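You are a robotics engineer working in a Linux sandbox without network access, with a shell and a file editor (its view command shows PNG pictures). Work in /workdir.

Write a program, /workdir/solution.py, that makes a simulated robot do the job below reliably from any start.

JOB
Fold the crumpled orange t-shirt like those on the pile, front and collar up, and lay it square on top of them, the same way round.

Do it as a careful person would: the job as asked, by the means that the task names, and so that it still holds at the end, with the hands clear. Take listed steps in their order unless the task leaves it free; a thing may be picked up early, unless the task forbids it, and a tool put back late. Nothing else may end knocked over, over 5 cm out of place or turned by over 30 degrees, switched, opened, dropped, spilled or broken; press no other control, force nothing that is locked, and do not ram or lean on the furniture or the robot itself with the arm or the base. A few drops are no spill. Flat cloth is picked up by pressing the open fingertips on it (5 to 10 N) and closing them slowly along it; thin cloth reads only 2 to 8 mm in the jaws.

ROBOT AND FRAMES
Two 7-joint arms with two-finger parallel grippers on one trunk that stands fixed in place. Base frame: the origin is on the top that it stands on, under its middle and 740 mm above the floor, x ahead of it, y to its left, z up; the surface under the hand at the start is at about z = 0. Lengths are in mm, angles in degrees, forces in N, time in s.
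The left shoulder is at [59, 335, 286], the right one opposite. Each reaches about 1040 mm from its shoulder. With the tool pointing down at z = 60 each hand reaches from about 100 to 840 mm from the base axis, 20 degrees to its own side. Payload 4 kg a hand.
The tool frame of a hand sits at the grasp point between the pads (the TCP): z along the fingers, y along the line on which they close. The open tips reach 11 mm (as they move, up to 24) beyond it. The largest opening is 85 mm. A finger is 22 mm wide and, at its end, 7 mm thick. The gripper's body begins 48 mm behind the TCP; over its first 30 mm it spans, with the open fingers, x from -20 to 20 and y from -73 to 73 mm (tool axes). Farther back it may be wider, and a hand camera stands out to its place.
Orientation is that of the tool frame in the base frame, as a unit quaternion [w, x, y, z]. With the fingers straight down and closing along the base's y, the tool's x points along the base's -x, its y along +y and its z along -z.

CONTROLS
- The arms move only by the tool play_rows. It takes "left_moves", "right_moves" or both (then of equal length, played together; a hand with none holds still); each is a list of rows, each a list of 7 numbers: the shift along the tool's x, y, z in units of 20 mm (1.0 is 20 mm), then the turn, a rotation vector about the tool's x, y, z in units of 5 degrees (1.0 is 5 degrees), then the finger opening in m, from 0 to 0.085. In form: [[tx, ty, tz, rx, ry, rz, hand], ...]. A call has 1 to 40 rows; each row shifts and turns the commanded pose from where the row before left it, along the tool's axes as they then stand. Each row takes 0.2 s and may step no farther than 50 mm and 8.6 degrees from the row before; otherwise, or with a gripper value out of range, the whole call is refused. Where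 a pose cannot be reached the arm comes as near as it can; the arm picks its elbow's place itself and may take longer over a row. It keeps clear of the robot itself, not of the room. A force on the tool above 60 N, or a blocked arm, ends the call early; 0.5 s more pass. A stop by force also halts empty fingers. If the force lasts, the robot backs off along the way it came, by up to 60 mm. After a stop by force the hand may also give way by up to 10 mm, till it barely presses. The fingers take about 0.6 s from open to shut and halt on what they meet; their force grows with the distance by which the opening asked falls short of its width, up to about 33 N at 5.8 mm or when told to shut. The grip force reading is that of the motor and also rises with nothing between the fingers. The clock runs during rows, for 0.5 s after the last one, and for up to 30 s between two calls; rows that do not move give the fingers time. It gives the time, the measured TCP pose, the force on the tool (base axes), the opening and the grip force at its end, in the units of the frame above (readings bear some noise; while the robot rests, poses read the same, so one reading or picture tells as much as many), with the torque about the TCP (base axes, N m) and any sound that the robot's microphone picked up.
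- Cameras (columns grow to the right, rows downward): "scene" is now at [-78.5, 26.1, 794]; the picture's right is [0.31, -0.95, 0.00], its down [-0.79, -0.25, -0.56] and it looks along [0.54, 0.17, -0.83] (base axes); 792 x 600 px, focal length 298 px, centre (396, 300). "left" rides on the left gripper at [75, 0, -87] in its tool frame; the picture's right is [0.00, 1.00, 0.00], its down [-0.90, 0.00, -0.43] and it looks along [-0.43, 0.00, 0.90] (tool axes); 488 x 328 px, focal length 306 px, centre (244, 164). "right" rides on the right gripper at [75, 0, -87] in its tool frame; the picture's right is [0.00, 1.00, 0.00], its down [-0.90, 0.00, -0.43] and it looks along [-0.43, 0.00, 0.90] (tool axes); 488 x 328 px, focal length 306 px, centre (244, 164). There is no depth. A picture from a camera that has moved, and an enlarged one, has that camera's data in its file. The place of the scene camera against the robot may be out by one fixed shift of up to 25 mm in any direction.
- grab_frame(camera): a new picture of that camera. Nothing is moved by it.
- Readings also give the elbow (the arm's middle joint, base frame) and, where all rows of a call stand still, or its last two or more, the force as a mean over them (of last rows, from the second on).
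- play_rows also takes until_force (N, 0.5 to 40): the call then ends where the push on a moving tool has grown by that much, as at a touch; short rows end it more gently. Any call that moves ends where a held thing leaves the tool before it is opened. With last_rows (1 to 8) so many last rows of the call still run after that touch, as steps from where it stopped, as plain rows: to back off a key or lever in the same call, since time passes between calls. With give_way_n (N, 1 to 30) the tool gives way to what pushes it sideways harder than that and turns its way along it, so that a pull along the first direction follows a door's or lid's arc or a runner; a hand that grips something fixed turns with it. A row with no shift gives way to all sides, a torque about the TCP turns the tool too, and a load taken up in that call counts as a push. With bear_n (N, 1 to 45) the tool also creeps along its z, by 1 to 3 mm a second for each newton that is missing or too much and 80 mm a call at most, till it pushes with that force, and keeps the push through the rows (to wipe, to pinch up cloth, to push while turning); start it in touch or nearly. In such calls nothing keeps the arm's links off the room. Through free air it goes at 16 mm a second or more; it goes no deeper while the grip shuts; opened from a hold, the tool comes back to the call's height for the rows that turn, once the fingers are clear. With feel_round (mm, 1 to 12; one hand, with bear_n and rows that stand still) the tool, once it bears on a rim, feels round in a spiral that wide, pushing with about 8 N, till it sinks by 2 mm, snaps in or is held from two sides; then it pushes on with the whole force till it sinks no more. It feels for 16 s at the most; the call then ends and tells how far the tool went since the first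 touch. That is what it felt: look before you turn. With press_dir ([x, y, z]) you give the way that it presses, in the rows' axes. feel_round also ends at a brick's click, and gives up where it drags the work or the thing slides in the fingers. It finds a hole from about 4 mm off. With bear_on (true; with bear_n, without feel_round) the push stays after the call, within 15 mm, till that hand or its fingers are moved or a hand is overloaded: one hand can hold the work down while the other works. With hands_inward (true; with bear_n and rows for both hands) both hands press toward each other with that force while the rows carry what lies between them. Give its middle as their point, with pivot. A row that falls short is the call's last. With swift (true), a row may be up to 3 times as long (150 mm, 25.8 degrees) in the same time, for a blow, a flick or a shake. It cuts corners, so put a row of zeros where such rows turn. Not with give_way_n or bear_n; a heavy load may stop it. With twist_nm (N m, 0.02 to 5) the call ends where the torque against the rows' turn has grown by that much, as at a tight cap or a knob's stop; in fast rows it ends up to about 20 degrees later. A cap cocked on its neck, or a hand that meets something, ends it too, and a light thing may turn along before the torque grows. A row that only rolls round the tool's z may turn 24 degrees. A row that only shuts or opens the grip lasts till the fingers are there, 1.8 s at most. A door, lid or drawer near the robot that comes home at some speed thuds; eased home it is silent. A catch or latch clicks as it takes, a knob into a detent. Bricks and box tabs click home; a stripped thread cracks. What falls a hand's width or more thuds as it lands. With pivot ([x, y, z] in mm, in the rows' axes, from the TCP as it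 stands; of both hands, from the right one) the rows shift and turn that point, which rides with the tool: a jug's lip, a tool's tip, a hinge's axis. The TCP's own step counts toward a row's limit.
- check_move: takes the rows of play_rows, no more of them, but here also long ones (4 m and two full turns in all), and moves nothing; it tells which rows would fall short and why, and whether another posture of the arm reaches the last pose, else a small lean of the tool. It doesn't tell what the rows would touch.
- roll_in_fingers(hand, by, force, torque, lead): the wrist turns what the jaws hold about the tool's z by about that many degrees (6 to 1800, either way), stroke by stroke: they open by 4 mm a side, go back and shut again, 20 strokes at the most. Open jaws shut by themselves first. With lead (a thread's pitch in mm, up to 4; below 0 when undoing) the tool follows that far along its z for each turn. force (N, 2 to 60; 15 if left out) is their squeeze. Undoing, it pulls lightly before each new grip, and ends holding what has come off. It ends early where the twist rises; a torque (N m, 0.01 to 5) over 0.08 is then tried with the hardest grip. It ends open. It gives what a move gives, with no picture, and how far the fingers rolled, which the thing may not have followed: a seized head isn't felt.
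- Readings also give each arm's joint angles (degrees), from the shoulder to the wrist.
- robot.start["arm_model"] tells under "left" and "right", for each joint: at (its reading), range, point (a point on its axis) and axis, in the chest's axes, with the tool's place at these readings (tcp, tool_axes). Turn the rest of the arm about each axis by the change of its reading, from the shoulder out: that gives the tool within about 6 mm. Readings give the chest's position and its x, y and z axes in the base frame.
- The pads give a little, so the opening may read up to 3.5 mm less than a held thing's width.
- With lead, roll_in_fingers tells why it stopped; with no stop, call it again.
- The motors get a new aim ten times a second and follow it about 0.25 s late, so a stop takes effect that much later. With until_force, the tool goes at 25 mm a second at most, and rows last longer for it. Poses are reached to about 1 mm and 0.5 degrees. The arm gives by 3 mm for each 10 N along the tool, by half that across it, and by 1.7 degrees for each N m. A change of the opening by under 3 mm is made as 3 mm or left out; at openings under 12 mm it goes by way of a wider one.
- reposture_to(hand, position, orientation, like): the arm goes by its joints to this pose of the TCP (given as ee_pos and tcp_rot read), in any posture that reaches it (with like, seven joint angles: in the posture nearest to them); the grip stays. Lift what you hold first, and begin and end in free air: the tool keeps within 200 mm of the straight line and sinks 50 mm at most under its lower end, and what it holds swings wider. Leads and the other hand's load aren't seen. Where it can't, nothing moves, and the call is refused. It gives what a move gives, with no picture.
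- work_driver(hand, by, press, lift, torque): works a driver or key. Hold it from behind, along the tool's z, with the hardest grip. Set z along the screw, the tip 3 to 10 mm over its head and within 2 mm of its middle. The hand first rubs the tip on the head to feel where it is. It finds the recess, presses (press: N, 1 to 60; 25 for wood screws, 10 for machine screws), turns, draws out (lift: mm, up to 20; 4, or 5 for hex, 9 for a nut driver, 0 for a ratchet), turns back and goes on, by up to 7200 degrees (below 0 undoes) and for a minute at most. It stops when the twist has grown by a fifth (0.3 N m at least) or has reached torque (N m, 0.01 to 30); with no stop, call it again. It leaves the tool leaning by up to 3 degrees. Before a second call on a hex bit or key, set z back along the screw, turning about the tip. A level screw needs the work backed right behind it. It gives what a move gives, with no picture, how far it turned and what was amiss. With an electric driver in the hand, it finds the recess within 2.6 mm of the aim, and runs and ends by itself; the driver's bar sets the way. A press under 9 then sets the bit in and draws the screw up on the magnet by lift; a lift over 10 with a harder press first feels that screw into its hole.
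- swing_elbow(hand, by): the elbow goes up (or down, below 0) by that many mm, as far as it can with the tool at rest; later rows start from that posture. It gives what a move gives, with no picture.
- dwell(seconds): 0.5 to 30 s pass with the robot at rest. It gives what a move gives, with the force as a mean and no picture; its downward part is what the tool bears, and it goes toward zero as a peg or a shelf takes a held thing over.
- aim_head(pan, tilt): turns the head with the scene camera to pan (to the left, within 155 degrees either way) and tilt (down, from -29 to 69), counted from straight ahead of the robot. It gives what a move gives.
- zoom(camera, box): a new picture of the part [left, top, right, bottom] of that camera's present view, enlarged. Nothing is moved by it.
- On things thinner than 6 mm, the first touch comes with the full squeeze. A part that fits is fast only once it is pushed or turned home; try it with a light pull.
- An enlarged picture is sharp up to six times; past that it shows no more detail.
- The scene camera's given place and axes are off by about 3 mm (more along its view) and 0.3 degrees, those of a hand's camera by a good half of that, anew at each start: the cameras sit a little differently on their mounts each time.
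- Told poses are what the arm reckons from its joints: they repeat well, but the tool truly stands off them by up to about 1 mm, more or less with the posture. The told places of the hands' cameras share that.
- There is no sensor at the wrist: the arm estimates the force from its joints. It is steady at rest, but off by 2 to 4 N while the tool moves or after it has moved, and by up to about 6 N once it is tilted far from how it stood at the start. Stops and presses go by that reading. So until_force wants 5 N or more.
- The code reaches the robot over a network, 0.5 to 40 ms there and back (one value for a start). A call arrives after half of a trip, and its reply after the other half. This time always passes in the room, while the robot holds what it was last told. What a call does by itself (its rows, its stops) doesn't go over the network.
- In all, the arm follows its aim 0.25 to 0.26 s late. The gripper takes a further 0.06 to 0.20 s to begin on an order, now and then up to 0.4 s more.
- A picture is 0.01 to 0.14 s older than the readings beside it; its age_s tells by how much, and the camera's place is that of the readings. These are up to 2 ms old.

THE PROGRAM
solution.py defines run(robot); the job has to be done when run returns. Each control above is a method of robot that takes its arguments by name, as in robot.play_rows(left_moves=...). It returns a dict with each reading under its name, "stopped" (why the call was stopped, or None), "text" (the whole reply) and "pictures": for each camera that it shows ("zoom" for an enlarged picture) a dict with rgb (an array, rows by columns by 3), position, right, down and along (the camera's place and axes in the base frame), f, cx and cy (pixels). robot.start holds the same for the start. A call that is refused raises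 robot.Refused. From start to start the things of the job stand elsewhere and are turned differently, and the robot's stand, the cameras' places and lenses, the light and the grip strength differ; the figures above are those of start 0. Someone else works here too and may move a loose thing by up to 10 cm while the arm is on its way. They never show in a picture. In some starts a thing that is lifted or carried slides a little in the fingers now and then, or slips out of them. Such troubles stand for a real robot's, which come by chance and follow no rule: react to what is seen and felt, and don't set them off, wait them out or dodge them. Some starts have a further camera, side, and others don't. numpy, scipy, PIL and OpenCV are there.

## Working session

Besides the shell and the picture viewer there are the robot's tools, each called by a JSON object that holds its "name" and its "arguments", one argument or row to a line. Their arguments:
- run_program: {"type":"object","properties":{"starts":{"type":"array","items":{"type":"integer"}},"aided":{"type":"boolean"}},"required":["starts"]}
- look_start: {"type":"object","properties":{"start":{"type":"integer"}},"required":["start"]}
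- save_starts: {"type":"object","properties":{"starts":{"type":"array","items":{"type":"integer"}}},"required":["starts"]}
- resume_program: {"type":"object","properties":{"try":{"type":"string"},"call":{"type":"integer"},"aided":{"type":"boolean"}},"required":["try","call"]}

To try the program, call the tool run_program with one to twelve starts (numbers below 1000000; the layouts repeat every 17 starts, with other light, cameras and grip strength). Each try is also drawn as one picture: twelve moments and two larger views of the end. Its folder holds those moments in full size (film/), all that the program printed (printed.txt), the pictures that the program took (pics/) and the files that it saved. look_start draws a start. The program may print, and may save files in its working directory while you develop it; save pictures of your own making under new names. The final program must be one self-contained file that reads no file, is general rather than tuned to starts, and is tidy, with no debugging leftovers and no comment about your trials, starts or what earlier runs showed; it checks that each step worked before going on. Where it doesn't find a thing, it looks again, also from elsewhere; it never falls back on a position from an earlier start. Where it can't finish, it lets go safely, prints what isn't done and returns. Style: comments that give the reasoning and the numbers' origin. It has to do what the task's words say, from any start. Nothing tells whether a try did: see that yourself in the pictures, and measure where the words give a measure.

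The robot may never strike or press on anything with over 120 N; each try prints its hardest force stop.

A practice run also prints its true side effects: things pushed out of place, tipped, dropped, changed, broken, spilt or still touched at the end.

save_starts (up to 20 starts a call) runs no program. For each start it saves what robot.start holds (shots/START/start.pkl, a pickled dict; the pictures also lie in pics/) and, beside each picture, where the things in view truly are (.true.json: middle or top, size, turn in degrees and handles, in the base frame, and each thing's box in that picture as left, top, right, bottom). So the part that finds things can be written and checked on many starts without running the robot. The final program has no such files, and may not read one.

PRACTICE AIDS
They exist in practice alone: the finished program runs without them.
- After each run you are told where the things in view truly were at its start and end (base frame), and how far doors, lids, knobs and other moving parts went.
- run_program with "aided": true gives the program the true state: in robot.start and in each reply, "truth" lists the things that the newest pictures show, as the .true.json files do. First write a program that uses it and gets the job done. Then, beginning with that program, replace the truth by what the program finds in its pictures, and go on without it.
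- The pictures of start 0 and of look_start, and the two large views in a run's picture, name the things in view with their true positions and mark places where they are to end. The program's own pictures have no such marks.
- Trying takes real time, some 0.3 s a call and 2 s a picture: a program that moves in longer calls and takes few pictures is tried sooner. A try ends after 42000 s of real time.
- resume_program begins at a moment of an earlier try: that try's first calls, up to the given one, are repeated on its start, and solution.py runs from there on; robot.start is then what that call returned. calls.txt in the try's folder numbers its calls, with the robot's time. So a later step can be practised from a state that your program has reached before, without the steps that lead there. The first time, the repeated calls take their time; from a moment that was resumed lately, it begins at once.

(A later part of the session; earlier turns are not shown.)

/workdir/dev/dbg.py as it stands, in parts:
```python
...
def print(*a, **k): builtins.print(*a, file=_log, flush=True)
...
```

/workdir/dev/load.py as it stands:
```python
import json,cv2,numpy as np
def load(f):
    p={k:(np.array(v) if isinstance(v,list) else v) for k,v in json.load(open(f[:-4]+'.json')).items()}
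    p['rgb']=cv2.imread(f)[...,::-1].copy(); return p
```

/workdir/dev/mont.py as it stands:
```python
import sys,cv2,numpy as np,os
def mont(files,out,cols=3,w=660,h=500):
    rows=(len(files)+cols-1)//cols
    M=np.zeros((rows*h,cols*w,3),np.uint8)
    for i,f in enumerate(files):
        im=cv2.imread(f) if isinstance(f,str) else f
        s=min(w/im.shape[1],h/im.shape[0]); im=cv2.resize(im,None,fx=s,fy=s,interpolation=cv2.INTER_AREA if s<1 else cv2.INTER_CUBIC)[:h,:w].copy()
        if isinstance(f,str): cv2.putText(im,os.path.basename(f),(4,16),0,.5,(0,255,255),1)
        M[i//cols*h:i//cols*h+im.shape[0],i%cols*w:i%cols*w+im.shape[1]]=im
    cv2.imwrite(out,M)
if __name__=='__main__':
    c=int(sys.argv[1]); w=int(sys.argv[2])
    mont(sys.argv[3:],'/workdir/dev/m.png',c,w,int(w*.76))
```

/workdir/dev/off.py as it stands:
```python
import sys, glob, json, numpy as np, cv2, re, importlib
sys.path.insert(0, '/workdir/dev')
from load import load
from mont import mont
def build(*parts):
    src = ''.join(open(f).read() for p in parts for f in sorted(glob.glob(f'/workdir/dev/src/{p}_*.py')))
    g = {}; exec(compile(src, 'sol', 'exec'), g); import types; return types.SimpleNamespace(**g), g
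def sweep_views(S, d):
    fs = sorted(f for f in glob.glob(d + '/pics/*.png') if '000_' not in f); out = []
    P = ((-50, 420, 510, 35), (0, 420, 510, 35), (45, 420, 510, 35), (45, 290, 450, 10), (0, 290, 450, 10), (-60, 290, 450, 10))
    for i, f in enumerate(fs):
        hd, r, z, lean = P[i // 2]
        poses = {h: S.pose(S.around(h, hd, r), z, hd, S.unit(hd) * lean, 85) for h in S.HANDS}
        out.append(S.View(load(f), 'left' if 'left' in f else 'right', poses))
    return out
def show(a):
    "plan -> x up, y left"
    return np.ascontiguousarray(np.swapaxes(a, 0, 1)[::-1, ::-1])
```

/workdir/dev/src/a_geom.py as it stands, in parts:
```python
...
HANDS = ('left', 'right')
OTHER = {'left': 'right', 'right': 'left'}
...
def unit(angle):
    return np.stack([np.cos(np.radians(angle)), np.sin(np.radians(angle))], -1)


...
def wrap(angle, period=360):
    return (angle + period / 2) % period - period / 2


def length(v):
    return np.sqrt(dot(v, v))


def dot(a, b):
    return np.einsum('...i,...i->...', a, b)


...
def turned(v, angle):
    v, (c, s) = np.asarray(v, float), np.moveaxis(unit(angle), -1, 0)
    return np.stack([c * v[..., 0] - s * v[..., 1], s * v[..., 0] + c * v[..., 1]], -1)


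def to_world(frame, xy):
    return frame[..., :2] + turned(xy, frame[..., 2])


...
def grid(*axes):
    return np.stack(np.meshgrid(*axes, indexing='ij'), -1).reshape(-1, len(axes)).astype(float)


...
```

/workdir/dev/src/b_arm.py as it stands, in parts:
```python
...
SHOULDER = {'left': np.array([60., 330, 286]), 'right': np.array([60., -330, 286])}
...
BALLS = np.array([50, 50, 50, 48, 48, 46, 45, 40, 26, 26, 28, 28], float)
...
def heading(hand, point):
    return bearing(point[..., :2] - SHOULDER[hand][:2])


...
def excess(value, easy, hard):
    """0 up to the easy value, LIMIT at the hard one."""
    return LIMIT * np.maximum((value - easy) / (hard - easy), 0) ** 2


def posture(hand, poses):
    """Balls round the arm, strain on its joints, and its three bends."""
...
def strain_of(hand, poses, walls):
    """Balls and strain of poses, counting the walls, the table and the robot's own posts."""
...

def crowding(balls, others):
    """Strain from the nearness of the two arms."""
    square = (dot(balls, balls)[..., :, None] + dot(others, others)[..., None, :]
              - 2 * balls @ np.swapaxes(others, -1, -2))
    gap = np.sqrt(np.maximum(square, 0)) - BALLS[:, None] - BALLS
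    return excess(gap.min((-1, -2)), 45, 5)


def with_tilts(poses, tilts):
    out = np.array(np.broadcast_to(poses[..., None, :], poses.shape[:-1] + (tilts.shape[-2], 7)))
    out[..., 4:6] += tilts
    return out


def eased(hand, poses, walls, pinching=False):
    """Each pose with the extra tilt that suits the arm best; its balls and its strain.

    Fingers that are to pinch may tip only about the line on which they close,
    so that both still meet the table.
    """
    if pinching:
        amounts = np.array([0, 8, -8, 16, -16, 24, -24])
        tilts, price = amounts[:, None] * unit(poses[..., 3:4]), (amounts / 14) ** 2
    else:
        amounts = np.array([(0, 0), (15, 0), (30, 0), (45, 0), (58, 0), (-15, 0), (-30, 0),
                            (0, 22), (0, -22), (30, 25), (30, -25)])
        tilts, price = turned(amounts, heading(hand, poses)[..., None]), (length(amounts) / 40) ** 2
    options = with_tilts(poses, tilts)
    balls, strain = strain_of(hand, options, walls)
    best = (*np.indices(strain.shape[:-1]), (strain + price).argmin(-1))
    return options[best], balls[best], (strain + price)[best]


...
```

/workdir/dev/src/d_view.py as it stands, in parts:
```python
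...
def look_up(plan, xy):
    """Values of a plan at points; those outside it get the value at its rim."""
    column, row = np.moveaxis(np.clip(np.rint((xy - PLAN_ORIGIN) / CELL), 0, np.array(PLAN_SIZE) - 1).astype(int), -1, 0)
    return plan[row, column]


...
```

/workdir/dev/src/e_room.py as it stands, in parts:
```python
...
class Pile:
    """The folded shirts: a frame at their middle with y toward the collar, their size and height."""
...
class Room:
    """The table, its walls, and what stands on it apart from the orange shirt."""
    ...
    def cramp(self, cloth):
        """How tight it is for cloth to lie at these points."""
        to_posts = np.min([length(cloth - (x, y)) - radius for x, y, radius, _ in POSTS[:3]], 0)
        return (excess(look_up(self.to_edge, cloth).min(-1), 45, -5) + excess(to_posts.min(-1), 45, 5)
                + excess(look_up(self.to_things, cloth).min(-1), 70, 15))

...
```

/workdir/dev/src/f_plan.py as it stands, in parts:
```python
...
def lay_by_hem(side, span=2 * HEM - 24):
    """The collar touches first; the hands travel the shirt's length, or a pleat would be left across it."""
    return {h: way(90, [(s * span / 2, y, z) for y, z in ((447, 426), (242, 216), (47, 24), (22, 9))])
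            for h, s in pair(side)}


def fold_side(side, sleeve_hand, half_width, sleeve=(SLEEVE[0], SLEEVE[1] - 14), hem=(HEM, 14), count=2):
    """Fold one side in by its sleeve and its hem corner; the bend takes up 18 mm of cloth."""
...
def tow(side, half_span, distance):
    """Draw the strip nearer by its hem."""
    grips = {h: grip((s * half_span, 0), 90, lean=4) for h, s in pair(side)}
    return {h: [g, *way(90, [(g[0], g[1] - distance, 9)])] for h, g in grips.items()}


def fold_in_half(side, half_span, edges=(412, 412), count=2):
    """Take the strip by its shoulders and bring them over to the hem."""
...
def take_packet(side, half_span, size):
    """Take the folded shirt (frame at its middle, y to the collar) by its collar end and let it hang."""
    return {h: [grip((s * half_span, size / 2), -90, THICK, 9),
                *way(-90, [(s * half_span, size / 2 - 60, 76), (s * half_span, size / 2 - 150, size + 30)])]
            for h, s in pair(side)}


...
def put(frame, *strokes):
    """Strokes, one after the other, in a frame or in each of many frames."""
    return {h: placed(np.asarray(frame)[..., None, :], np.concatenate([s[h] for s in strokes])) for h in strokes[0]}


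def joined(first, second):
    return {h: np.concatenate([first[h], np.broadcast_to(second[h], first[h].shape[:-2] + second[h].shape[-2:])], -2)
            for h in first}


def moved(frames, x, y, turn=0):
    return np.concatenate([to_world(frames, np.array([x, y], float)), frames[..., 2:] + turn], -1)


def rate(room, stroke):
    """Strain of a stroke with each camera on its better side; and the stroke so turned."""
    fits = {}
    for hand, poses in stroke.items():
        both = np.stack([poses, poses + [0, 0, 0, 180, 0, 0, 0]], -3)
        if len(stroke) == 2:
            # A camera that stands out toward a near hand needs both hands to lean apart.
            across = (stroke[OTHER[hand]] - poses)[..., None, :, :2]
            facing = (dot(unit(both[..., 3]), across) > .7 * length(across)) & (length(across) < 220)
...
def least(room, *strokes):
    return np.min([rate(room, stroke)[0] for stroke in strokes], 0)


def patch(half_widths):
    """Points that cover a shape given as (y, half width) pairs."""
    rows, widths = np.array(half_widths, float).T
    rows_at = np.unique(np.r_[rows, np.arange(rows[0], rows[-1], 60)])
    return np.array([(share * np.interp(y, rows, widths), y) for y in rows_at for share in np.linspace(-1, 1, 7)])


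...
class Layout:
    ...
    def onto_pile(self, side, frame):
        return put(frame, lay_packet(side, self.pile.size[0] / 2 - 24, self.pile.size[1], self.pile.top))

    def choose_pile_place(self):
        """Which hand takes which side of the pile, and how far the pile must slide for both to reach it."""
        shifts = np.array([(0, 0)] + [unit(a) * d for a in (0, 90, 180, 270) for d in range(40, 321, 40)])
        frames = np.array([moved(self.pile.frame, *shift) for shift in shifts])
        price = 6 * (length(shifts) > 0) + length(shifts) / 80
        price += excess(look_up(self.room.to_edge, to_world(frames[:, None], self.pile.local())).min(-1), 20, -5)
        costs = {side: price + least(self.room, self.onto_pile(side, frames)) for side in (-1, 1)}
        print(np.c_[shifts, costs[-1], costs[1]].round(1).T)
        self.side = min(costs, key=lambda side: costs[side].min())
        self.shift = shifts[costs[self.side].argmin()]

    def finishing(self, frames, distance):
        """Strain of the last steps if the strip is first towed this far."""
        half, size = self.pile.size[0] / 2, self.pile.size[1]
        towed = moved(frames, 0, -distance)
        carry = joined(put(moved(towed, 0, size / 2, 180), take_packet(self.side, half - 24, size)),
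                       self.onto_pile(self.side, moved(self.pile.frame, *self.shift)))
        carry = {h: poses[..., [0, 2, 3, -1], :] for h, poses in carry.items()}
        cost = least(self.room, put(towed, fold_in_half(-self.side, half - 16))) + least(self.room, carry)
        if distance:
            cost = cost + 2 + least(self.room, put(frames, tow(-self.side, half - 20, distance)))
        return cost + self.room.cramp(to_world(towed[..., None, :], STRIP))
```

View /workdir/dev/m.png

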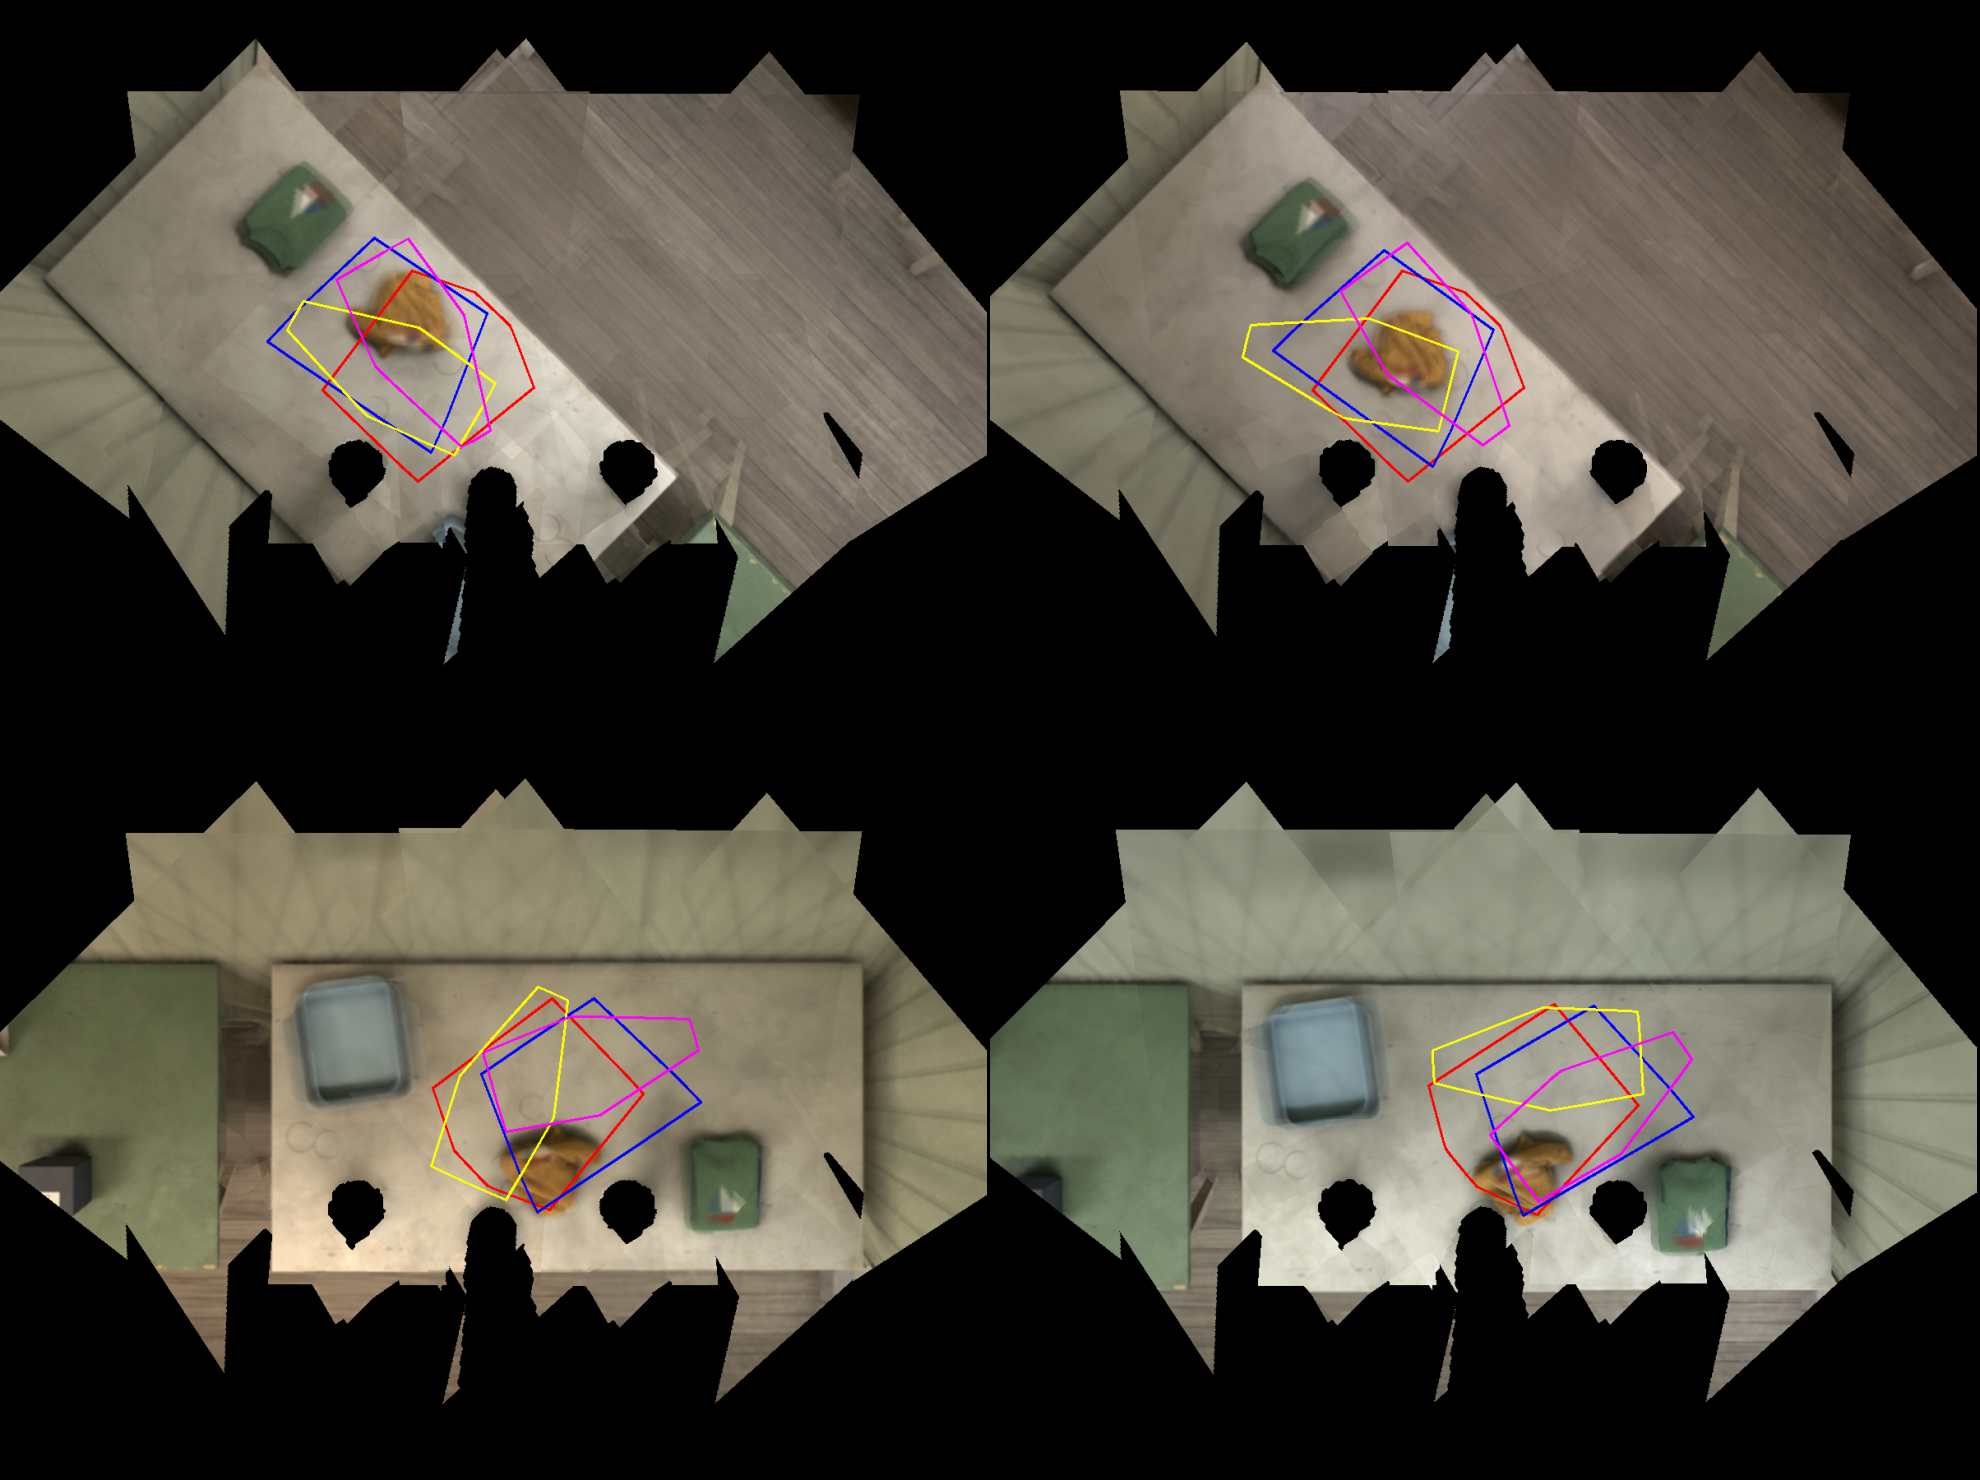

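```bash
cd /workdir/dev; cat > t6.py <<'E'
from off import *
import time
S, g = build('[a-f]'); np.set_printoptions(precision=1, suppress=True, linewidth=250)
V = sweep_views(S, f'../runs/018_start0'); R = S.Room(V)
pile = S.Pile(np.array((655,484,46), float), np.array([185., 221]), 42)
L = object.__new__(S.Layout); L.room, L.pile, L.side, L.shift = R, pile, 1, np.zeros(2)
spots = S.grid(np.arange(0, 900, 25), np.arange(-300, 800, 25))
F = np.array([(*s, t) for s in spots for t in range(0, 360, 8)], float)
c = R.cramp(S.to_world(F[:, None], S.FLAT)); F = F[c < 9]; c = c[c < 9]; print(len(F))
def ch(fn): return np.concatenate([fn(F[i:i+500]) for i in range(0, len(F), 500)])
hem = ch(lambda f: S.least(R, S.put(f, S.lay_by_hem(-1))))
k = hem < 20; F, c, hem = F[k], c[k], hem[k]; print(len(F))
s1 = ch(lambda f: S.least(R, *[S.put(f, S.fold_side(1, h, 92)) for h in S.HANDS]))
s2 = ch(lambda f: S.least(R, *[S.put(f, S.fold_side(-1, h, 92)) for h in S.HANDS]))
fin = np.array([ch(lambda f: L.finishing(f, d)) for d in S.TOWS]).T
half = ch(lambda f: S.least(R, S.put(f, S.fold_in_half(-1, 76))))
T = np.c_[F, c, hem, s1, s2, half, fin]; tot = c + hem + s1 + s2 + fin.min(1)
print(T[np.argsort(tot)[:15]]); print(T[np.argsort(c+hem+s1+s2)[:25]]); print(T[np.argsort(c+hem+s1+s2+half)[:15]])
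E
time python3 t6.py
```

```text
1124
725
[[150.  300.  232.    2.9   0.8   3.8   3.8   2.4  16.   82.1 119.6 163.7]
 [150.  300.  224.    2.9   1.3   4.4   1.4   2.4  18.1  88.  113.5 117.6]
 [125.  275.  240.    2.9   2.3   0.4   4.1   2.4  21.2  97.6 178.4 246.5]
 [125.  275.  232.    3.7   1.6   2.3   2.6   2.6  21.5  96.6 158.7 218.9]
 [125.  300.  232.    3.6   2.    1.9   2.4   2.7  22.9  99.3 117.  164.6]
 [175.  300.  224.    6.7   0.7   6.7   2.9   1.5  15.9  71.  116.9 119. ]
 [150.  300.  240.    2.3   0.9   1.8  12.8   2.2  15.7  76.  118.  192.7]
 [250.    0.  328.    4.4   2.7   0.2   1.5  73.7  87.4  41.6  32.   25.4]
 [225.  -25.  328.    4.4   2.8   0.2   3.2  45.3  58.1  23.7  36.2  28.5]
 [150.  275.  224.    6.7   0.8   5.2   1.6   2.2  20.2  67.  105.2 117.3]
 [225.    0.  328.    1.    1.4   0.    1.7  65.1  78.8  38.7  34.8  30.6]
 [125.  275.  248.    1.3   2.5   0.3   7.8   2.5  23.1 113.4 265.9 298.9]
 [150.  275.  232.    8.2   0.8   2.5   1.2   2.5  22.5  65.8 101.9 154.5]
 [250.   25.  328.    1.2   1.9   0.    1.4 108.2 121.8  59.3  31.1  38.3]
 [125.  275.  224.    3.1   1.2   5.1   2.2   5.8  24.4  94.6 133.7 166.9]]
[[200.   25.  320.    0.    1.4   0.    1.5  51.   70.8  52.9  80.  104.9]
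 [250.   50.  328.    0.    1.8   0.    1.1 146.8 160.5  75.8  38.7  42.1]
 [225.   50.  320.    0.    2.4   0.    0.6  94.9 114.6  53.8  96.6  72.8]
 [250.   50.  320.    1.    1.6   0.    0.4 123.4 142.8  64.2  51.8  44.5]
 [225.   25.  320.    1.    1.2   0.    0.8  67.7  87.4  49.8  51.2  59.6]
 [225.   75.  320.    0.    2.8   0.    0.5 127.7 151.8  67.5  59.4  98.5]
 [225.   25.  328.    0.    1.9   0.    1.5  89.  102.7  53.4  40.7  41.5]
 [250.   75.  320.    0.6   2.6   0.    0.4 159.2 182.5  85.1  52.8  61.2]
 [225.   50.  328.    0.    2.3   0.    1.5 119.9 133.6  61.   45.8  52.8]
 [200.   50.  320.    0.    2.5   0.    1.2  73.5  97.1  52.1 113.9 124.9]
 [350.  450.  168.    0.3   0.9   2.6   0.   15.8 135.4 382.5 596.  876.5]
 [250.   50.  336.    0.    2.1   0.1   1.6 173.4 187.9  97.9  61.2  37.2]
 [200.   75.  312.    0.7   2.7   0.    0.5  63.1  86.9  51.7  87.5 166.8]
 [275.   50.  328.    1.6   1.7   0.    0.7 170.4 185.1  88.4  42.3  33.7]
 [225.   75.  328.    0.    2.7   0.    1.3 159.1 184.1  76.5  53.2  63. ]
 [225.    0.  328.    1.    1.4   0.    1.7  65.1  78.8  38.7  34.8  30.6]
 [200.    0.  320.    1.    1.4   0.2   1.5  31.8  51.8  52.9  51.5  85. ]
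 [200.   75.  320.    0.    2.8   0.    1.3 101.7 127.2  55.   90.9 169.7]
 [250.   75.  336.    0.2   2.4   0.1   1.5 201.2 218.2 121.3  81.1  41. ]
 [175.   25.  320.    0.    2.    0.2   2.   35.9  55.8  61.1 110.5 156.9]
 [250.   75.  328.    0.8   2.6   0.    0.8 190.6 206.7 100.5  49.6  45.3]
 [225.  100.  320.    0.8   2.9   0.    0.5 165.  185.7 102.   47.2 158. ]
 [200.   25.  328.    0.    1.8   0.1   2.5  71.4  91.2  51.2  54.6  50.2]
 [200.  100.  320.    0.    3.    0.    1.3 133.6 160.4  82.5  66.3 186.4]
 [275.   50.  336.    0.8   2.1   0.    1.5 181.6 197.2 107.2  71.8  36.3]]
[[ 300.   525.   184.     0.5    3.2    2.     0.     3.3  176.7  505.5  745.9 1098.1]
 [ 275.   550.   192.     0.2    1.6    4.5    0.9    2.   145.9  427.8  691.6 1079.4]
 [ 300.   550.   184.     0.1    3.6    4.8    0.2    1.1  231.5  642.5  912.3 1331.5]
 [ 300.   550.   192.     1.1    5.2    2.     2.     0.7  149.3  446.1  677.9 1040.1]
 [ 125.   250.   248.     3.9    2.7    0.9    1.5    2.5   34.   126.3  309.8  326.5]
 [ 325.   525.   176.     1.3    3.     5.     0.1    2.2  234.8  663.7  922.8 1308.3]
 [ 325.   550.   184.     2.     5.3    2.     0.2    2.1  235.1  648.1  904.2 1319.1]
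 [ 125.   275.   240.     2.9    2.3    0.4    4.1    2.4   21.2   97.6  178.4  246.5]
 [ 325.   500.   176.     1.5    4.6    2.4    0.1    3.8  179.7  528.   759.9 1089.7]
 [ 325.   450.   176.     0.3    7.8    3.5    0.1    0.7   87.4  305.6  492.   744.1]
 [ 150.   300.   224.     2.9    1.3    4.4    1.4    2.4   18.1   88.   113.5  117.6]
 [ 125.   300.   232.     3.6    2.     1.9    2.4    2.7   22.9   99.3  117.   164.6]
 [ 125.   275.   232.     3.7    1.6    2.3    2.6    2.6   21.5   96.6  158.7  218.9]
 [ 475.   400.   144.     0.9    2.6    2.7    0.     6.6  170.8  498.   767.8 1069.2]
 [ 300.   575.   192.     1.2    2.5    3.5    2.3    3.5  200.8  570.8  836.7 1281. ]]
real	0m3.994s
user	0m3.998s
sys	0m0.486s
```

```bash
cd /workdir/dev; cat > t6.py <<'E'
from off import *
import time
S, g = build('[a-f]'); np.set_printoptions(precision=1, suppress=True, linewidth=250)
V = sweep_views(S, f'../runs/018_start0'); R = S.Room(V)
pile = S.Pile(np.array((655,484,46), float), np.array([185., 221]), 42)
L = object.__new__(S.Layout); L.room, L.pile, L.side, L.shift = R, pile, 1, np.zeros(2)
def detail(st):
    c, s = S.rate(R, st); print(' cost', round(c,1))
    f = {h: S.strain_of(h, s[h], R.walls) for h in s}
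    for h in s:
        print('  ', h, 'strain', f[h][1], 'joint', S.posture(h, s[h])[1], 'roll', S.wrap(s[h][:,3]-S.heading(h,s[h])), 'tilt', S.length(s[h][:,4:6]), 'r', S.length(s[h][:,:2]-S.SHOULDER[h][:2]))
    print('   crowd', S.crowding(f['left'][0], f['right'][0]))
for F, d in (((225,0,328),70), ((225,0,328),140), ((225,25,328),140), ((150,300,232),0)):
    F = np.array(F, float); T = S.moved(F, 0, -d); print(F, d, T, 'cramp', R.cramp(S.to_world(T, S.STRIP)))
    detail(S.put(F, S.tow(-1, 72, d)))
    detail(S.put(T, S.fold_in_half(-1, 76)))
    detail(S.joined(S.put(S.moved(T, 0, 110, 180), S.take_packet(1, 68, 221)), L.onto_pile(1, pile.frame)))
E
time python3 t6.py
```

```text
[225.   0. 328.] 70 [187.9 -59.4 328. ] cramp 0.0
 cost 4.6
   left strain [0.2 2.9] joint [0.2 0.2] roll [-145.9 -136. ] tilt [ 8.9 30. ] r [293.2 337.5]
   right strain [0.1 0. ] joint [0.1 0. ] roll [-84.6 -83.5] tilt [ 8.9 15. ] r [397.  327.4]
   crowd [0.  2.3]
 cost 19.1
   left strain [1.1 0.  0. ] joint [1.1 0.  0. ] roll [-27.   12.3  43.6] tilt [ 6.3 16.6 22.1] r [268.  241.3 325.5]
   right strain [3.  0.  0.1] joint [3.  0.  0.1] roll [-86.6 -85.  -82.5] tilt [10.  0.  0.] r [682.5 510.2 338.2]
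   crowd [13.9 20.8  8.9]
 cost 14.6
   left strain [0.1 0.  0.  0.  0.  0.  0.  0.  0.4] joint [0.1 0.  0.  0.  0.  0.  0.  0.  0.4] roll [  42.1   39.4   24.6 -143.2 -143.2 -144.8 -149.2 -154.2 -156.9] tilt [ 9.2  9.8 14.  28.2 28.2 27.6 26.1 24.5  7.5] r [332.6 319.5 271.4 740.2 740.2 725.5 689.8 658.  644.2]
   right strain [1.3 0.  0.  0.  0.1 0.2 0.2 0.4 0.5] joint [1.3 0.  0.  0.  0.1 0.2 0.2 0.4 0.5] roll [-84.4 -84.7 -85.8 179.1 179.1 177.5 173.5 169.5 167.5] tilt [18.4  0.   0.  59.7 59.7 59.3 58.2 57.2 56.7] r [338.4 358.3 448.  930.5 930.5 931.2 936.3 946.2 952.9]
   crowd [ 1.9 10.4  0.9  0.3  0.3  0.3  0.2  0.2  0. ]
[225.   0. 328.] 140 [ 150.8 -118.7  328. ] cramp 0.0
 cost 7.2
   left strain [0.2 2.9] joint [0.2 0. ] roll [-145.9 -128.6] tilt [ 8.9 30. ] r [293.2 389.4]
   right strain [0.1 0.4] joint [0.1 0.4] roll [-84.6 -81.7] tilt [ 8.9 15. ] r [397. 258.]
   crowd [0.  5.2]
 cost 12.3
   left strain [0.5 0.5 0.9] joint [0.5 0.  0.8] roll [-12.2  27.2  51.3] tilt [11.7 14.  14.1] r [244.3 265.2 377.2]
   right strain [0.  0.  0.2] joint [0.  0.  0.2] roll [-86.2 -84.3 -80.6] tilt [ 6.  0. 15.] r [612.7 440.5 268.9]
   crowd [13.5  0.   3.8]
 cost 14.9
   left strain [0.3 0.  0.  0.  0.  0.  0.  0.  0.4] joint [0.  0.  0.  0.  0.  0.  0.  0.  0.4] roll [  49.9   47.9   36.5 -143.2 -143.2 -144.8 -149.2 -154.2 -156.9] tilt [ 9.2 14.9 27.5 28.2 28.2 27.6 26.1 24.5  7.5] r [383.  368.  307.2 740.2 740.2 725.5 689.8 658.  644.2]
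   right strain [2.6 0.  0.  0.  0.1 0.2 0.2 0.4 0.5] joint [2.6 0.  0.  0.  0.1 0.2 0.2 0.4 0.5] roll [-82.9 -83.4 -85.  179.1 179.1 177.5 173.5 169.5 167.5] tilt [25.6  0.   0.  59.7 59.7 59.3 58.2 57.2 56.7] r [268.8 288.7 378.2 930.5 930.5 931.2 936.3 946.2 952.9]
   crowd [ 0.1 15.8  0.   0.3  0.3  0.3  0.2  0.2  0. ]
[225.  25. 328.] 140 [150.8 -93.7 328. ] cramp 0.011600326681067818
 cost 10.1
   left strain [0.3 7.9] joint [0.3 0. ] roll [-148. -129.] tilt [ 8.9 30. ] r [270.6 364.6]
   right strain [0.1 0.6] joint [0.1 0.6] roll [93.3 94.9] tilt [14.6 21.4] r [417.2 277.5]
   crowd [4.6 2.5]
 cost 15.1
   left strain [0.5 0.  1.7] joint [0.5 0.  1.3] roll [-17.9  24.2  50.8] tilt [11.7 18.2 14.2] r [237.  244.1 352.4]
   right strain [0.  0.  0.1] joint [0.  0.  0.1] roll [-87.5 -86.2 -83.9] tilt [ 6.  0. 15.] r [633.1 460.5 288.1]
   crowd [13.5 15.5  4.3]
 cost 15.1
   left strain [0.  0.  0.  0.  0.  0.  0.  0.  0.4] joint [0.  0.  0.  0.  0.  0.  0.  0.  0.4] roll [  49.3   47.1   34.7 -143.2 -143.2 -144.8 -149.2 -154.2 -156.9] tilt [13.5 15.1 27.7 28.2 28.2 27.6 26.1 24.5  7.5] r [358.3 343.4 284.1 740.2 740.2 725.5 689.8 658.  644.2]
   right strain [2.2 0.  0.  0.  0.1 0.2 0.2 0.4 0.5] joint [2.2 0.  0.  0.  0.1 0.2 0.2 0.4 0.5] roll [-86.1 -86.3 -87.2 179.1 179.1 177.5 173.5 169.5 167.5] tilt [25.6  0.   0.  59.7 59.7 59.3 58.2 57.2 56.7] r [288.7 308.6 398.5 930.5 930.5 931.2 936.3 946.2 952.9]
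   crowd [ 2.2 15.6  0.   0.3  0.3  0.3  0.2  0.2  0. ]
[150. 300. 232.] 0 [150. 300. 232.] cramp 3.9106117679947885
 cost 11.6
   left strain [6.9 2.7] joint [6.9 2.7] roll [48.5 48.5] tilt [24.3 30. ] r [156.7 156.7]
   right strain [4.1 0.4] joint [0.  0.3] roll [148.9 148.9] tilt [ 8.9 15. ] r [560.1 560.1]
   crowd [0. 0.]
 cost 2.4
   left strain [0.  0.  2.3] joint [0.  0.  2.3] roll [77.2 69.8 49. ] tilt [ 6.  0. 30.] r [485.5 320.2 168.8]
   right strain [0. 0. 0.] joint [0. 0. 0.] roll [  8.  -12.6 -30.5] tilt [ 8.5 14.  19.2] r [480.6 484.6 549. ]
   crowd [1.6 0.  0. ]
 cost 9.6
   left strain [5.8 0.7 0.  0.  0.  0.  0.  0.  0.4] joint [5.8 0.7 0.  0.  0.  0.  0.  0.  0.4] roll [-127.7 -123.8 -112.7 -143.2 -143.2 -144.8 -149.2 -154.2 -156.9] tilt [31.3 25.6 24.1 28.2 28.2 27.6 26.1 24.5  7.5] r [163.  179.2 258.9 740.2 740.2 725.5 689.8 658.  644.2]
   right strain [5.5 0.1 0.  0.  0.1 0.2 0.2 0.4 0.5] joint [0.  0.1 0.  0.  0.1 0.2 0.2 0.4 0.5] roll [150.2 152.  160.9 179.1 179.1 177.5 173.5 169.5 167.5] tilt [12.   0.  22.  59.7 59.7 59.3 58.2 57.2 56.7] r [557.8 548.1 512.  930.5 930.5 931.2 936.3 946.2 952.9]
   crowd [0.  0.6 0.7 0.3 0.3 0.3 0.2 0.2 0. ]
real	0m1.559s
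user	0m2.027s
sys	0m0.060s
```

```bash
cd /workdir/dev; python3 - <<'E'
import re
p='src/b_arm.py'; s=open(p).read()
a=s.index('def crowding'); b=s.index('def with_tilts')
s=s[:a]+'''def crowding(balls, others):
    """Strain from the nearness of the two arms."""
    balls, others, radii = (part.astype(np.float32) for part in (balls, others, BALLS))
    square = (dot(balls, balls)[..., :, None] + dot(others, others)[..., None, :]
              - 2 * balls @ np.swapaxes(others, -1, -2))
    gap = np.sqrt(np.maximum(square, 0)) - (radii[:, None] + radii)
    return excess(gap.reshape(*gap.shape[:-2], -1).min(-1), 45, 5)


'''+s[b:]
a=s.index('def eased'); b=s.index('TILTS = ')
s=s[:a]+'''def eased(hand, poses, walls, keep, pinching=False):
    """Each pose with the `keep` extra tilts that suit the arm best; their balls and their strain.

    Fingers that are to pinch may tip only about the line on which they close,
    so that both still meet the table.
    """
    if pinching:
        amounts = np.array([0, 7, -7, 14, -14, 22, -22])
        tilts, price = amounts[:, None] * unit(poses[..., 3:4]), (amounts / 14) ** 2
    else:
        amounts = np.array([(0, 0), (15, 0), (30, 0), (45, 0), (58, 0), (-15, 0), (-30, 0),
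                            (0, 18), (0, -18), (30, 25), (30, -25)])
        tilts, price = turned(amounts, heading(hand, poses)[..., None]), (length(amounts) / 40) ** 2
    options = with_tilts(poses, tilts)
    balls, strain = strain_of(hand, options, walls)
    best = (*np.indices(strain.shape[:-1] + (keep,))[:-1], np.argsort(strain + price)[..., :keep])
    return options[best], balls[best], (strain + price)[best]


'''+s[b:]
open(p,'w').write(s)
p='src/f_plan.py'; s=open(p).read()
a=s.index('def rate'); b=s.index('def patch')
s=s[:a]+'''def rate(room, stroke, keep=7):
    """Strain of a stroke with the best tilts and each camera on its better side; and the stroke so done.

    For many frames at once, only the strains are given.
    """
    fits = {}
    for hand, poses in stroke.items():
        both = np.stack([poses, poses + [0, 0, 0, 180, 0, 0, 0]], -3)
        if len(stroke) == 2:
            # A camera that stands out toward a near hand needs both hands to lean apart.
            across = (stroke[OTHER[hand]] - poses)[..., None, :, :2]
            facing = (dot(unit(both[..., 3]), across) > .7 * length(across)) & (length(across) < 220)
            both[..., 4:6] += 10 * facing[..., None] * unit(both[..., 3])
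        grips = int(poses[..., 0, 6].max() > 0)
        parts = [eased(hand, both[..., :grips, :], room.walls, keep, True), eased(hand, both[..., grips:, :], room.walls, keep)]
        options, balls, strain = (np.concatenate(p, axis) for p, axis in zip(zip(*parts), (-3, -4, -2)))
        roll = np.unwrap(wrap(both[..., 3] - heading(hand, both)), period=360)
        near = excess(look_up(room.to_things, both[..., :2]), 85, 40) + excess(look_up(room.to_edge, both[..., :2]), 45, 10)
        fits[hand] = options, balls, strain + (excess(abs(roll), 160, 185) + near * (both[..., 2] < 40))[..., None]
    hands = [h for h in HANDS if h in stroke]
    # The axes are: frames, first camera's side, second one's, poses, first tilt, second tilt.
    total = fits[hands[0]][2][..., :, None, :, :, None]
    if len(hands) == 2:
        total = total + fits['right'][2][..., None, :, :, None, :] + crowding(
            fits['left'][1][..., :, None, :, :, None, :, :], fits['right'][1][..., None, :, :, None, :, :, :])
    each = total.min((-1, -2))
    whole = (each.max(-1) + each.mean(-1)) / 2
    if whole.ndim > 2:
        return whole.min((-1, -2)), None
    sides = np.unravel_index(whole.argmin(), whole.shape)
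    tilts = np.array([np.unravel_index(t.argmin(), t.shape) for t in total[sides]]).T
    return whole.min(), {h: fits[h][0][side, np.arange(len(tilt)), tilt] for h, side, tilt in zip(hands, sides, tilts)}


def least(room, *strokes, keep=1):
    return np.min([rate(room, stroke, keep)[0] for stroke in strokes], 0)


'''+s[b:]
s=s.replace("least(self.room, put(towed, fold_in_half(-self.side, half - 16))) + least(self.room, carry)","least(self.room, put(towed, fold_in_half(-self.side, half - 16)), keep=4) + least(self.room, carry, keep=4)")
s=s.replace("least(self.room, put(frames, tow(-self.side, half - 20, distance)))","least(self.room, put(frames, tow(-self.side, half - 20, distance)), keep=4)")
s=s.replace("least(self.room, self.onto_pile(side, frames))","least(self.room, self.onto_pile(side, frames), keep=4)")
s=s.replace("        print(np.c_[shifts, costs[-1], costs[1]].round(1).T)\n","")
open(p,'w').write(s)
E
time python3 t6.py; time python3 t5.py
```

```text
[225.   0. 328.] 70 [187.9 -59.4 328. ] cramp 0.0
 cost 3.1
   left strain [2.3 0.3] joint [2.3 0. ] roll [34.1 44. ] tilt [ 5.  10.4] r [293.2 337.5]
   right strain [0.1 0.6] joint [0.1 0.6] roll [-84.6 -83.5] tilt [14.6 18. ] r [397.  327.4]
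   crowd [0.1 0.2]
 cost 6.3
   left strain [3.2 0.3 0.4] joint [3.2 0.  0. ] roll [-27.   12.3  43.6] tilt [ 6.7 10.  10.4] r [268.  241.3 325.5]
   right strain [4.9 0.  0.3] joint [4.9 0.  0.3] roll [-86.6 -85.  -82.5] tilt [ 9.2  0.  18. ] r [682.5 510.2 338.2]
   crowd [0.5 0.  0. ]
 cost 13.4
   left strain [0.5 0.2 0.6 0.  0.4 0.8 0.5 0.2 0. ] joint [0.2 0.2 0.  0.  0.4 0.8 0.5 0.2 0. ] roll [  42.1   39.4   24.6 -143.2 -143.2 -144.8 -149.2 -154.2 -156.9] tilt [ 9.5 10.  24.  31.8 24.1 23.8 51.9  2.5 32. ] r [332.6 319.5 271.4 740.2 740.2 725.5 689.8 658.  644.2]
   right strain [15.   0.3  0.   0.   0.   0.   0.   0.   0. ] joint [15.   0.3  0.   0.   0.   0.   0.   0.   0. ] roll [ 95.6  95.3  94.2  -0.9  -0.9  -2.5  -6.5 -10.5 -12.5] tilt [33.2 28.  28.  56.8 56.8 56.5 55.6 54.7 54.2] r [338.4 358.3 448.  930.5 930.5 931.2 936.3 946.2 952.9]
   crowd [4.2 2.2 0.  2.  0.  0.  0.  0.  0.3]
[225.   0. 328.] 140 [ 150.8 -118.7  328. ] cramp 0.0
 cost 3.6
   left strain [2.3 0.5] joint [2.3 0.5] roll [34.1 51.4] tilt [ 5.  11.9] r [293.2 389.4]
   right strain [0.1 1.2] joint [0.1 1.2] roll [-84.6 -81.7] tilt [14.6 18. ] r [397. 258.]
   crowd [0.1 0.9]
 cost 3.2
   left strain [1.7 0.  0.4] joint [1.7 0.  0.3] roll [-12.2  27.2  51.3] tilt [ 7.2  7.6 12. ] r [244.3 265.2 377.2]
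   right strain [0.  0.  0.8] joint [0.  0.  0.8] roll [-86.2 -84.3 -80.6] tilt [15.2 18.  18. ] r [612.7 440.5 268.9]
   crowd [0.6 0.  0. ]
 cost 11.7
   left strain [3.3 3.  0.  0.  0.4 0.8 0.5 0.2 0. ] joint [0.  0.  0.  0.  0.4 0.8 0.5 0.2 0. ] roll [  49.9   47.9   36.5 -143.2 -143.2 -144.8 -149.2 -154.2 -156.9] tilt [ 9.5 10.  23.8 31.8 24.1 23.8 51.9  2.5 32. ] r [383.  368.  307.2 740.2 740.2 725.5 689.8 658.  644.2]
   right strain [8.8 1.  0.  0.  0.  0.  0.  0.  0. ] joint [8.7 1.  0.  0.  0.  0.  0.  0.  0. ] roll [ 97.1  96.6  95.   -0.9  -0.9  -2.5  -6.5 -10.5 -12.5] tilt [33.2 28.  28.  56.8 56.8 56.5 55.6 54.7 54.2] r [268.8 288.7 378.2 930.5 930.5 931.2 936.3 946.2 952.9]
   crowd [4.2 2.2 0.  2.  0.  0.  0.  0.  0.3]
[225.  25. 328.] 140 [150.8 -93.7 328. ] cramp 0.011600326681067818
 cost 4.4
   left strain [0.8 1.3] joint [0.8 1.1] roll [32. 51.] tilt [ 5.7 12. ] r [270.6 364.6]
   right strain [0.4 1. ] joint [0.4 1. ] roll [-86.7 -85.1] tilt [22.4 18. ] r [417.2 277.5]
   crowd [0.  0.9]
 cost 3.6
   left strain [2.1 0.4 1.1] joint [2.1 0.  0.7] roll [-17.9  24.2  50.8] tilt [ 7.2 10.  12. ] r [237.  244.1 352.4]
   right strain [0.  0.  0.7] joint [0.  0.  0.7] roll [-87.5 -86.2 -83.9] tilt [15.2  0.  18. ] r [633.1 460.5 288.1]
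   crowd [0.6 0.  0. ]
 cost 13.6
   left strain [5.6 0.  0.  0.  0.4 0.8 0.5 0.2 0. ] joint [0.  0.  0.  0.  0.4 0.8 0.5 0.2 0. ] roll [  49.3   47.1   34.7 -143.2 -143.2 -144.8 -149.2 -154.2 -156.9] tilt [ 9.5 24.3 23.9 31.8 24.1 23.8 51.9  2.5 32. ] r [358.3 343.4 284.1 740.2 740.2 725.5 689.8 658.  644.2]
   right strain [9.9 0.  0.  0.  0.  0.  0.  0.  0. ] joint [9.8 0.  0.  0.  0.  0.  0.  0.  0. ] roll [ 93.9  93.7  92.8  -0.9  -0.9  -2.5  -6.5 -10.5 -12.5] tilt [33.2 32.2 28.  56.8 56.8 56.5 55.6 54.7 54.2] r [288.7 308.6 398.5 930.5 930.5 931.2 936.3 946.2 952.9]
   crowd [4.2 4.5 0.  2.  0.  0.  0.  0.  0.3]
[150. 300. 232.] 0 [150. 300. 232.] cramp 3.9106117679947885
 cost 14.6
   left strain [13.2  1.7] joint [13.   1.7] roll [-131.5 -131.5] tilt [24.3 22.9] r [156.7 156.7]
   right strain [4.3 0.4] joint [0.  0.3] roll [148.9 148.9] tilt [ 8.1 15. ] r [560.1 560.1]
   crowd [0. 0.]
 cost 2.1
   left strain [0.  0.  2.3] joint [0.  0.  2.3] roll [77.2 69.8 49. ] tilt [ 9.2  0.  30. ] r [485.5 320.2 168.8]
   right strain [0.1 0.  0. ] joint [0.1 0.  0. ] roll [  8.  -12.6 -30.5] tilt [11.7 10.  15.5] r [480.6 484.6 549. ]
   crowd [0. 0. 0.]
 cost 10.6
   left strain [6.8 0.4 0.  0.  0.4 0.8 0.5 0.2 0. ] joint [6.8 0.4 0.  0.  0.4 0.8 0.5 0.2 0. ] roll [-127.7 -123.8 -112.7 -143.2 -143.2 -144.8 -149.2 -154.2 -156.9] tilt [33.2 22.2 35.1 31.8 24.1 23.8 51.9  2.5 32. ] r [163.  179.2 258.9 740.2 740.2 725.5 689.8 658.  644.2]
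   right strain [6.9 2.  0.  0.  0.  0.  0.  0.  0. ] joint [0. 2. 0. 0. 0. 0. 0. 0. 0.] roll [-29.8 -28.  -19.1  -0.9  -0.9  -2.5  -6.5 -10.5 -12.5] tilt [13.5 24.3 24.7 56.8 56.8 56.5 55.6 54.7 54.2] r [557.8 548.1 512.  930.5 930.5 931.2 936.3 946.2 952.9]
   crowd [1.  0.8 0.  2.  0.  0.  0.  0.  0.3]
0 time 6.1 side 1 shift [0. 0.] 
flat (array([266.,  26., 336.]), np.float64(23.293438788223277)) 
drags {'left': (array([420., 460., 150.]), np.float64(0.1424962206269282)), 'right': (array([154.,  54., 300.]), np.float64(1.0975417129640679))} 
spread (array([259., 334., 236.]), np.float64(0.21478016248057719), -1)
  cramp 1.8387362957000732 hem 2.0221140887649094 sides [[np.float64(0.0), np.float64(14.8)], [np.float64(2.7), np.float64(33.3)]] fin [np.float64(127.7), np.float64(45.0), np.float64(16.7), np.float64(18.6)]
14 time 5.5 side 1 shift [0. 0.] 
flat (array([140.,  19., 310.]), np.float64(22.412851573255523)) 
drags {'left': (array([364., 551., 166.]), np.float64(0.14636731695389932)), 'right': (array([539., 201., 116.]), np.float64(1.3085789990088066))} 
spread (array([231., 299., 234.]), np.float64(0.48876587404740524), -1)
  cramp 2.0402469635009766 hem 3.329556320544519 sides [[np.float64(0.3), np.float64(5.1)], [np.float64(1.9), np.float64(21.7)]] fin [np.float64(14.8), np.float64(60.8), np.float64(151.4), np.float64(140.2)]
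2 time 6.8 side -1 shift [  0. 120.] 
flat (array([ 476., -254.,   50.]), np.float64(6.4761422883613)) 
drags {'left': (array([ 560., -135.,   66.]), np.float64(0.09793000405558808)), 'right': (array([ 476., -464.,    6.]), np.float64(0.09375))} 
spread (array([ 210., -289.,  304.]), np.float64(1.473060084894615), -1)
  cramp 0.0 hem 0.2420624144571401 sides [[np.float64(0.2), np.float64(8.9)], [np.float64(0.6), np.float64(18.5)]] fin [np.float64(5.5), np.float64(55.9), np.float64(176.9), np.float64(446.8)]
9 time 6.0 side -1 shift [  0. 200.] 
flat (array([399., 131., 156.]), np.float64(10.764069009095483)) 
drags {'left': (array([406.,  96., 184.]), np.float64(0.8735613725178519)), 'right': (array([ 441., -534.,   26.]), np.float64(0.09375))} 
spread (array([ 189., -289.,  300.]), np.float64(5.439361223557976), -1)
  cramp 0.0 hem 1.3300840457957719 sides [[np.float64(16.8), np.float64(3.0)], [np.float64(16.4), np.float64(0.4)]] fin [np.float64(6.0), np.float64(27.2), np.float64(105.1), np.float64(197.5)]
real	0m1.490s
user	0m1.895s
sys	0m0.095s

real	0m30.351s
user	0m28.567s
sys	0m3.694s
```

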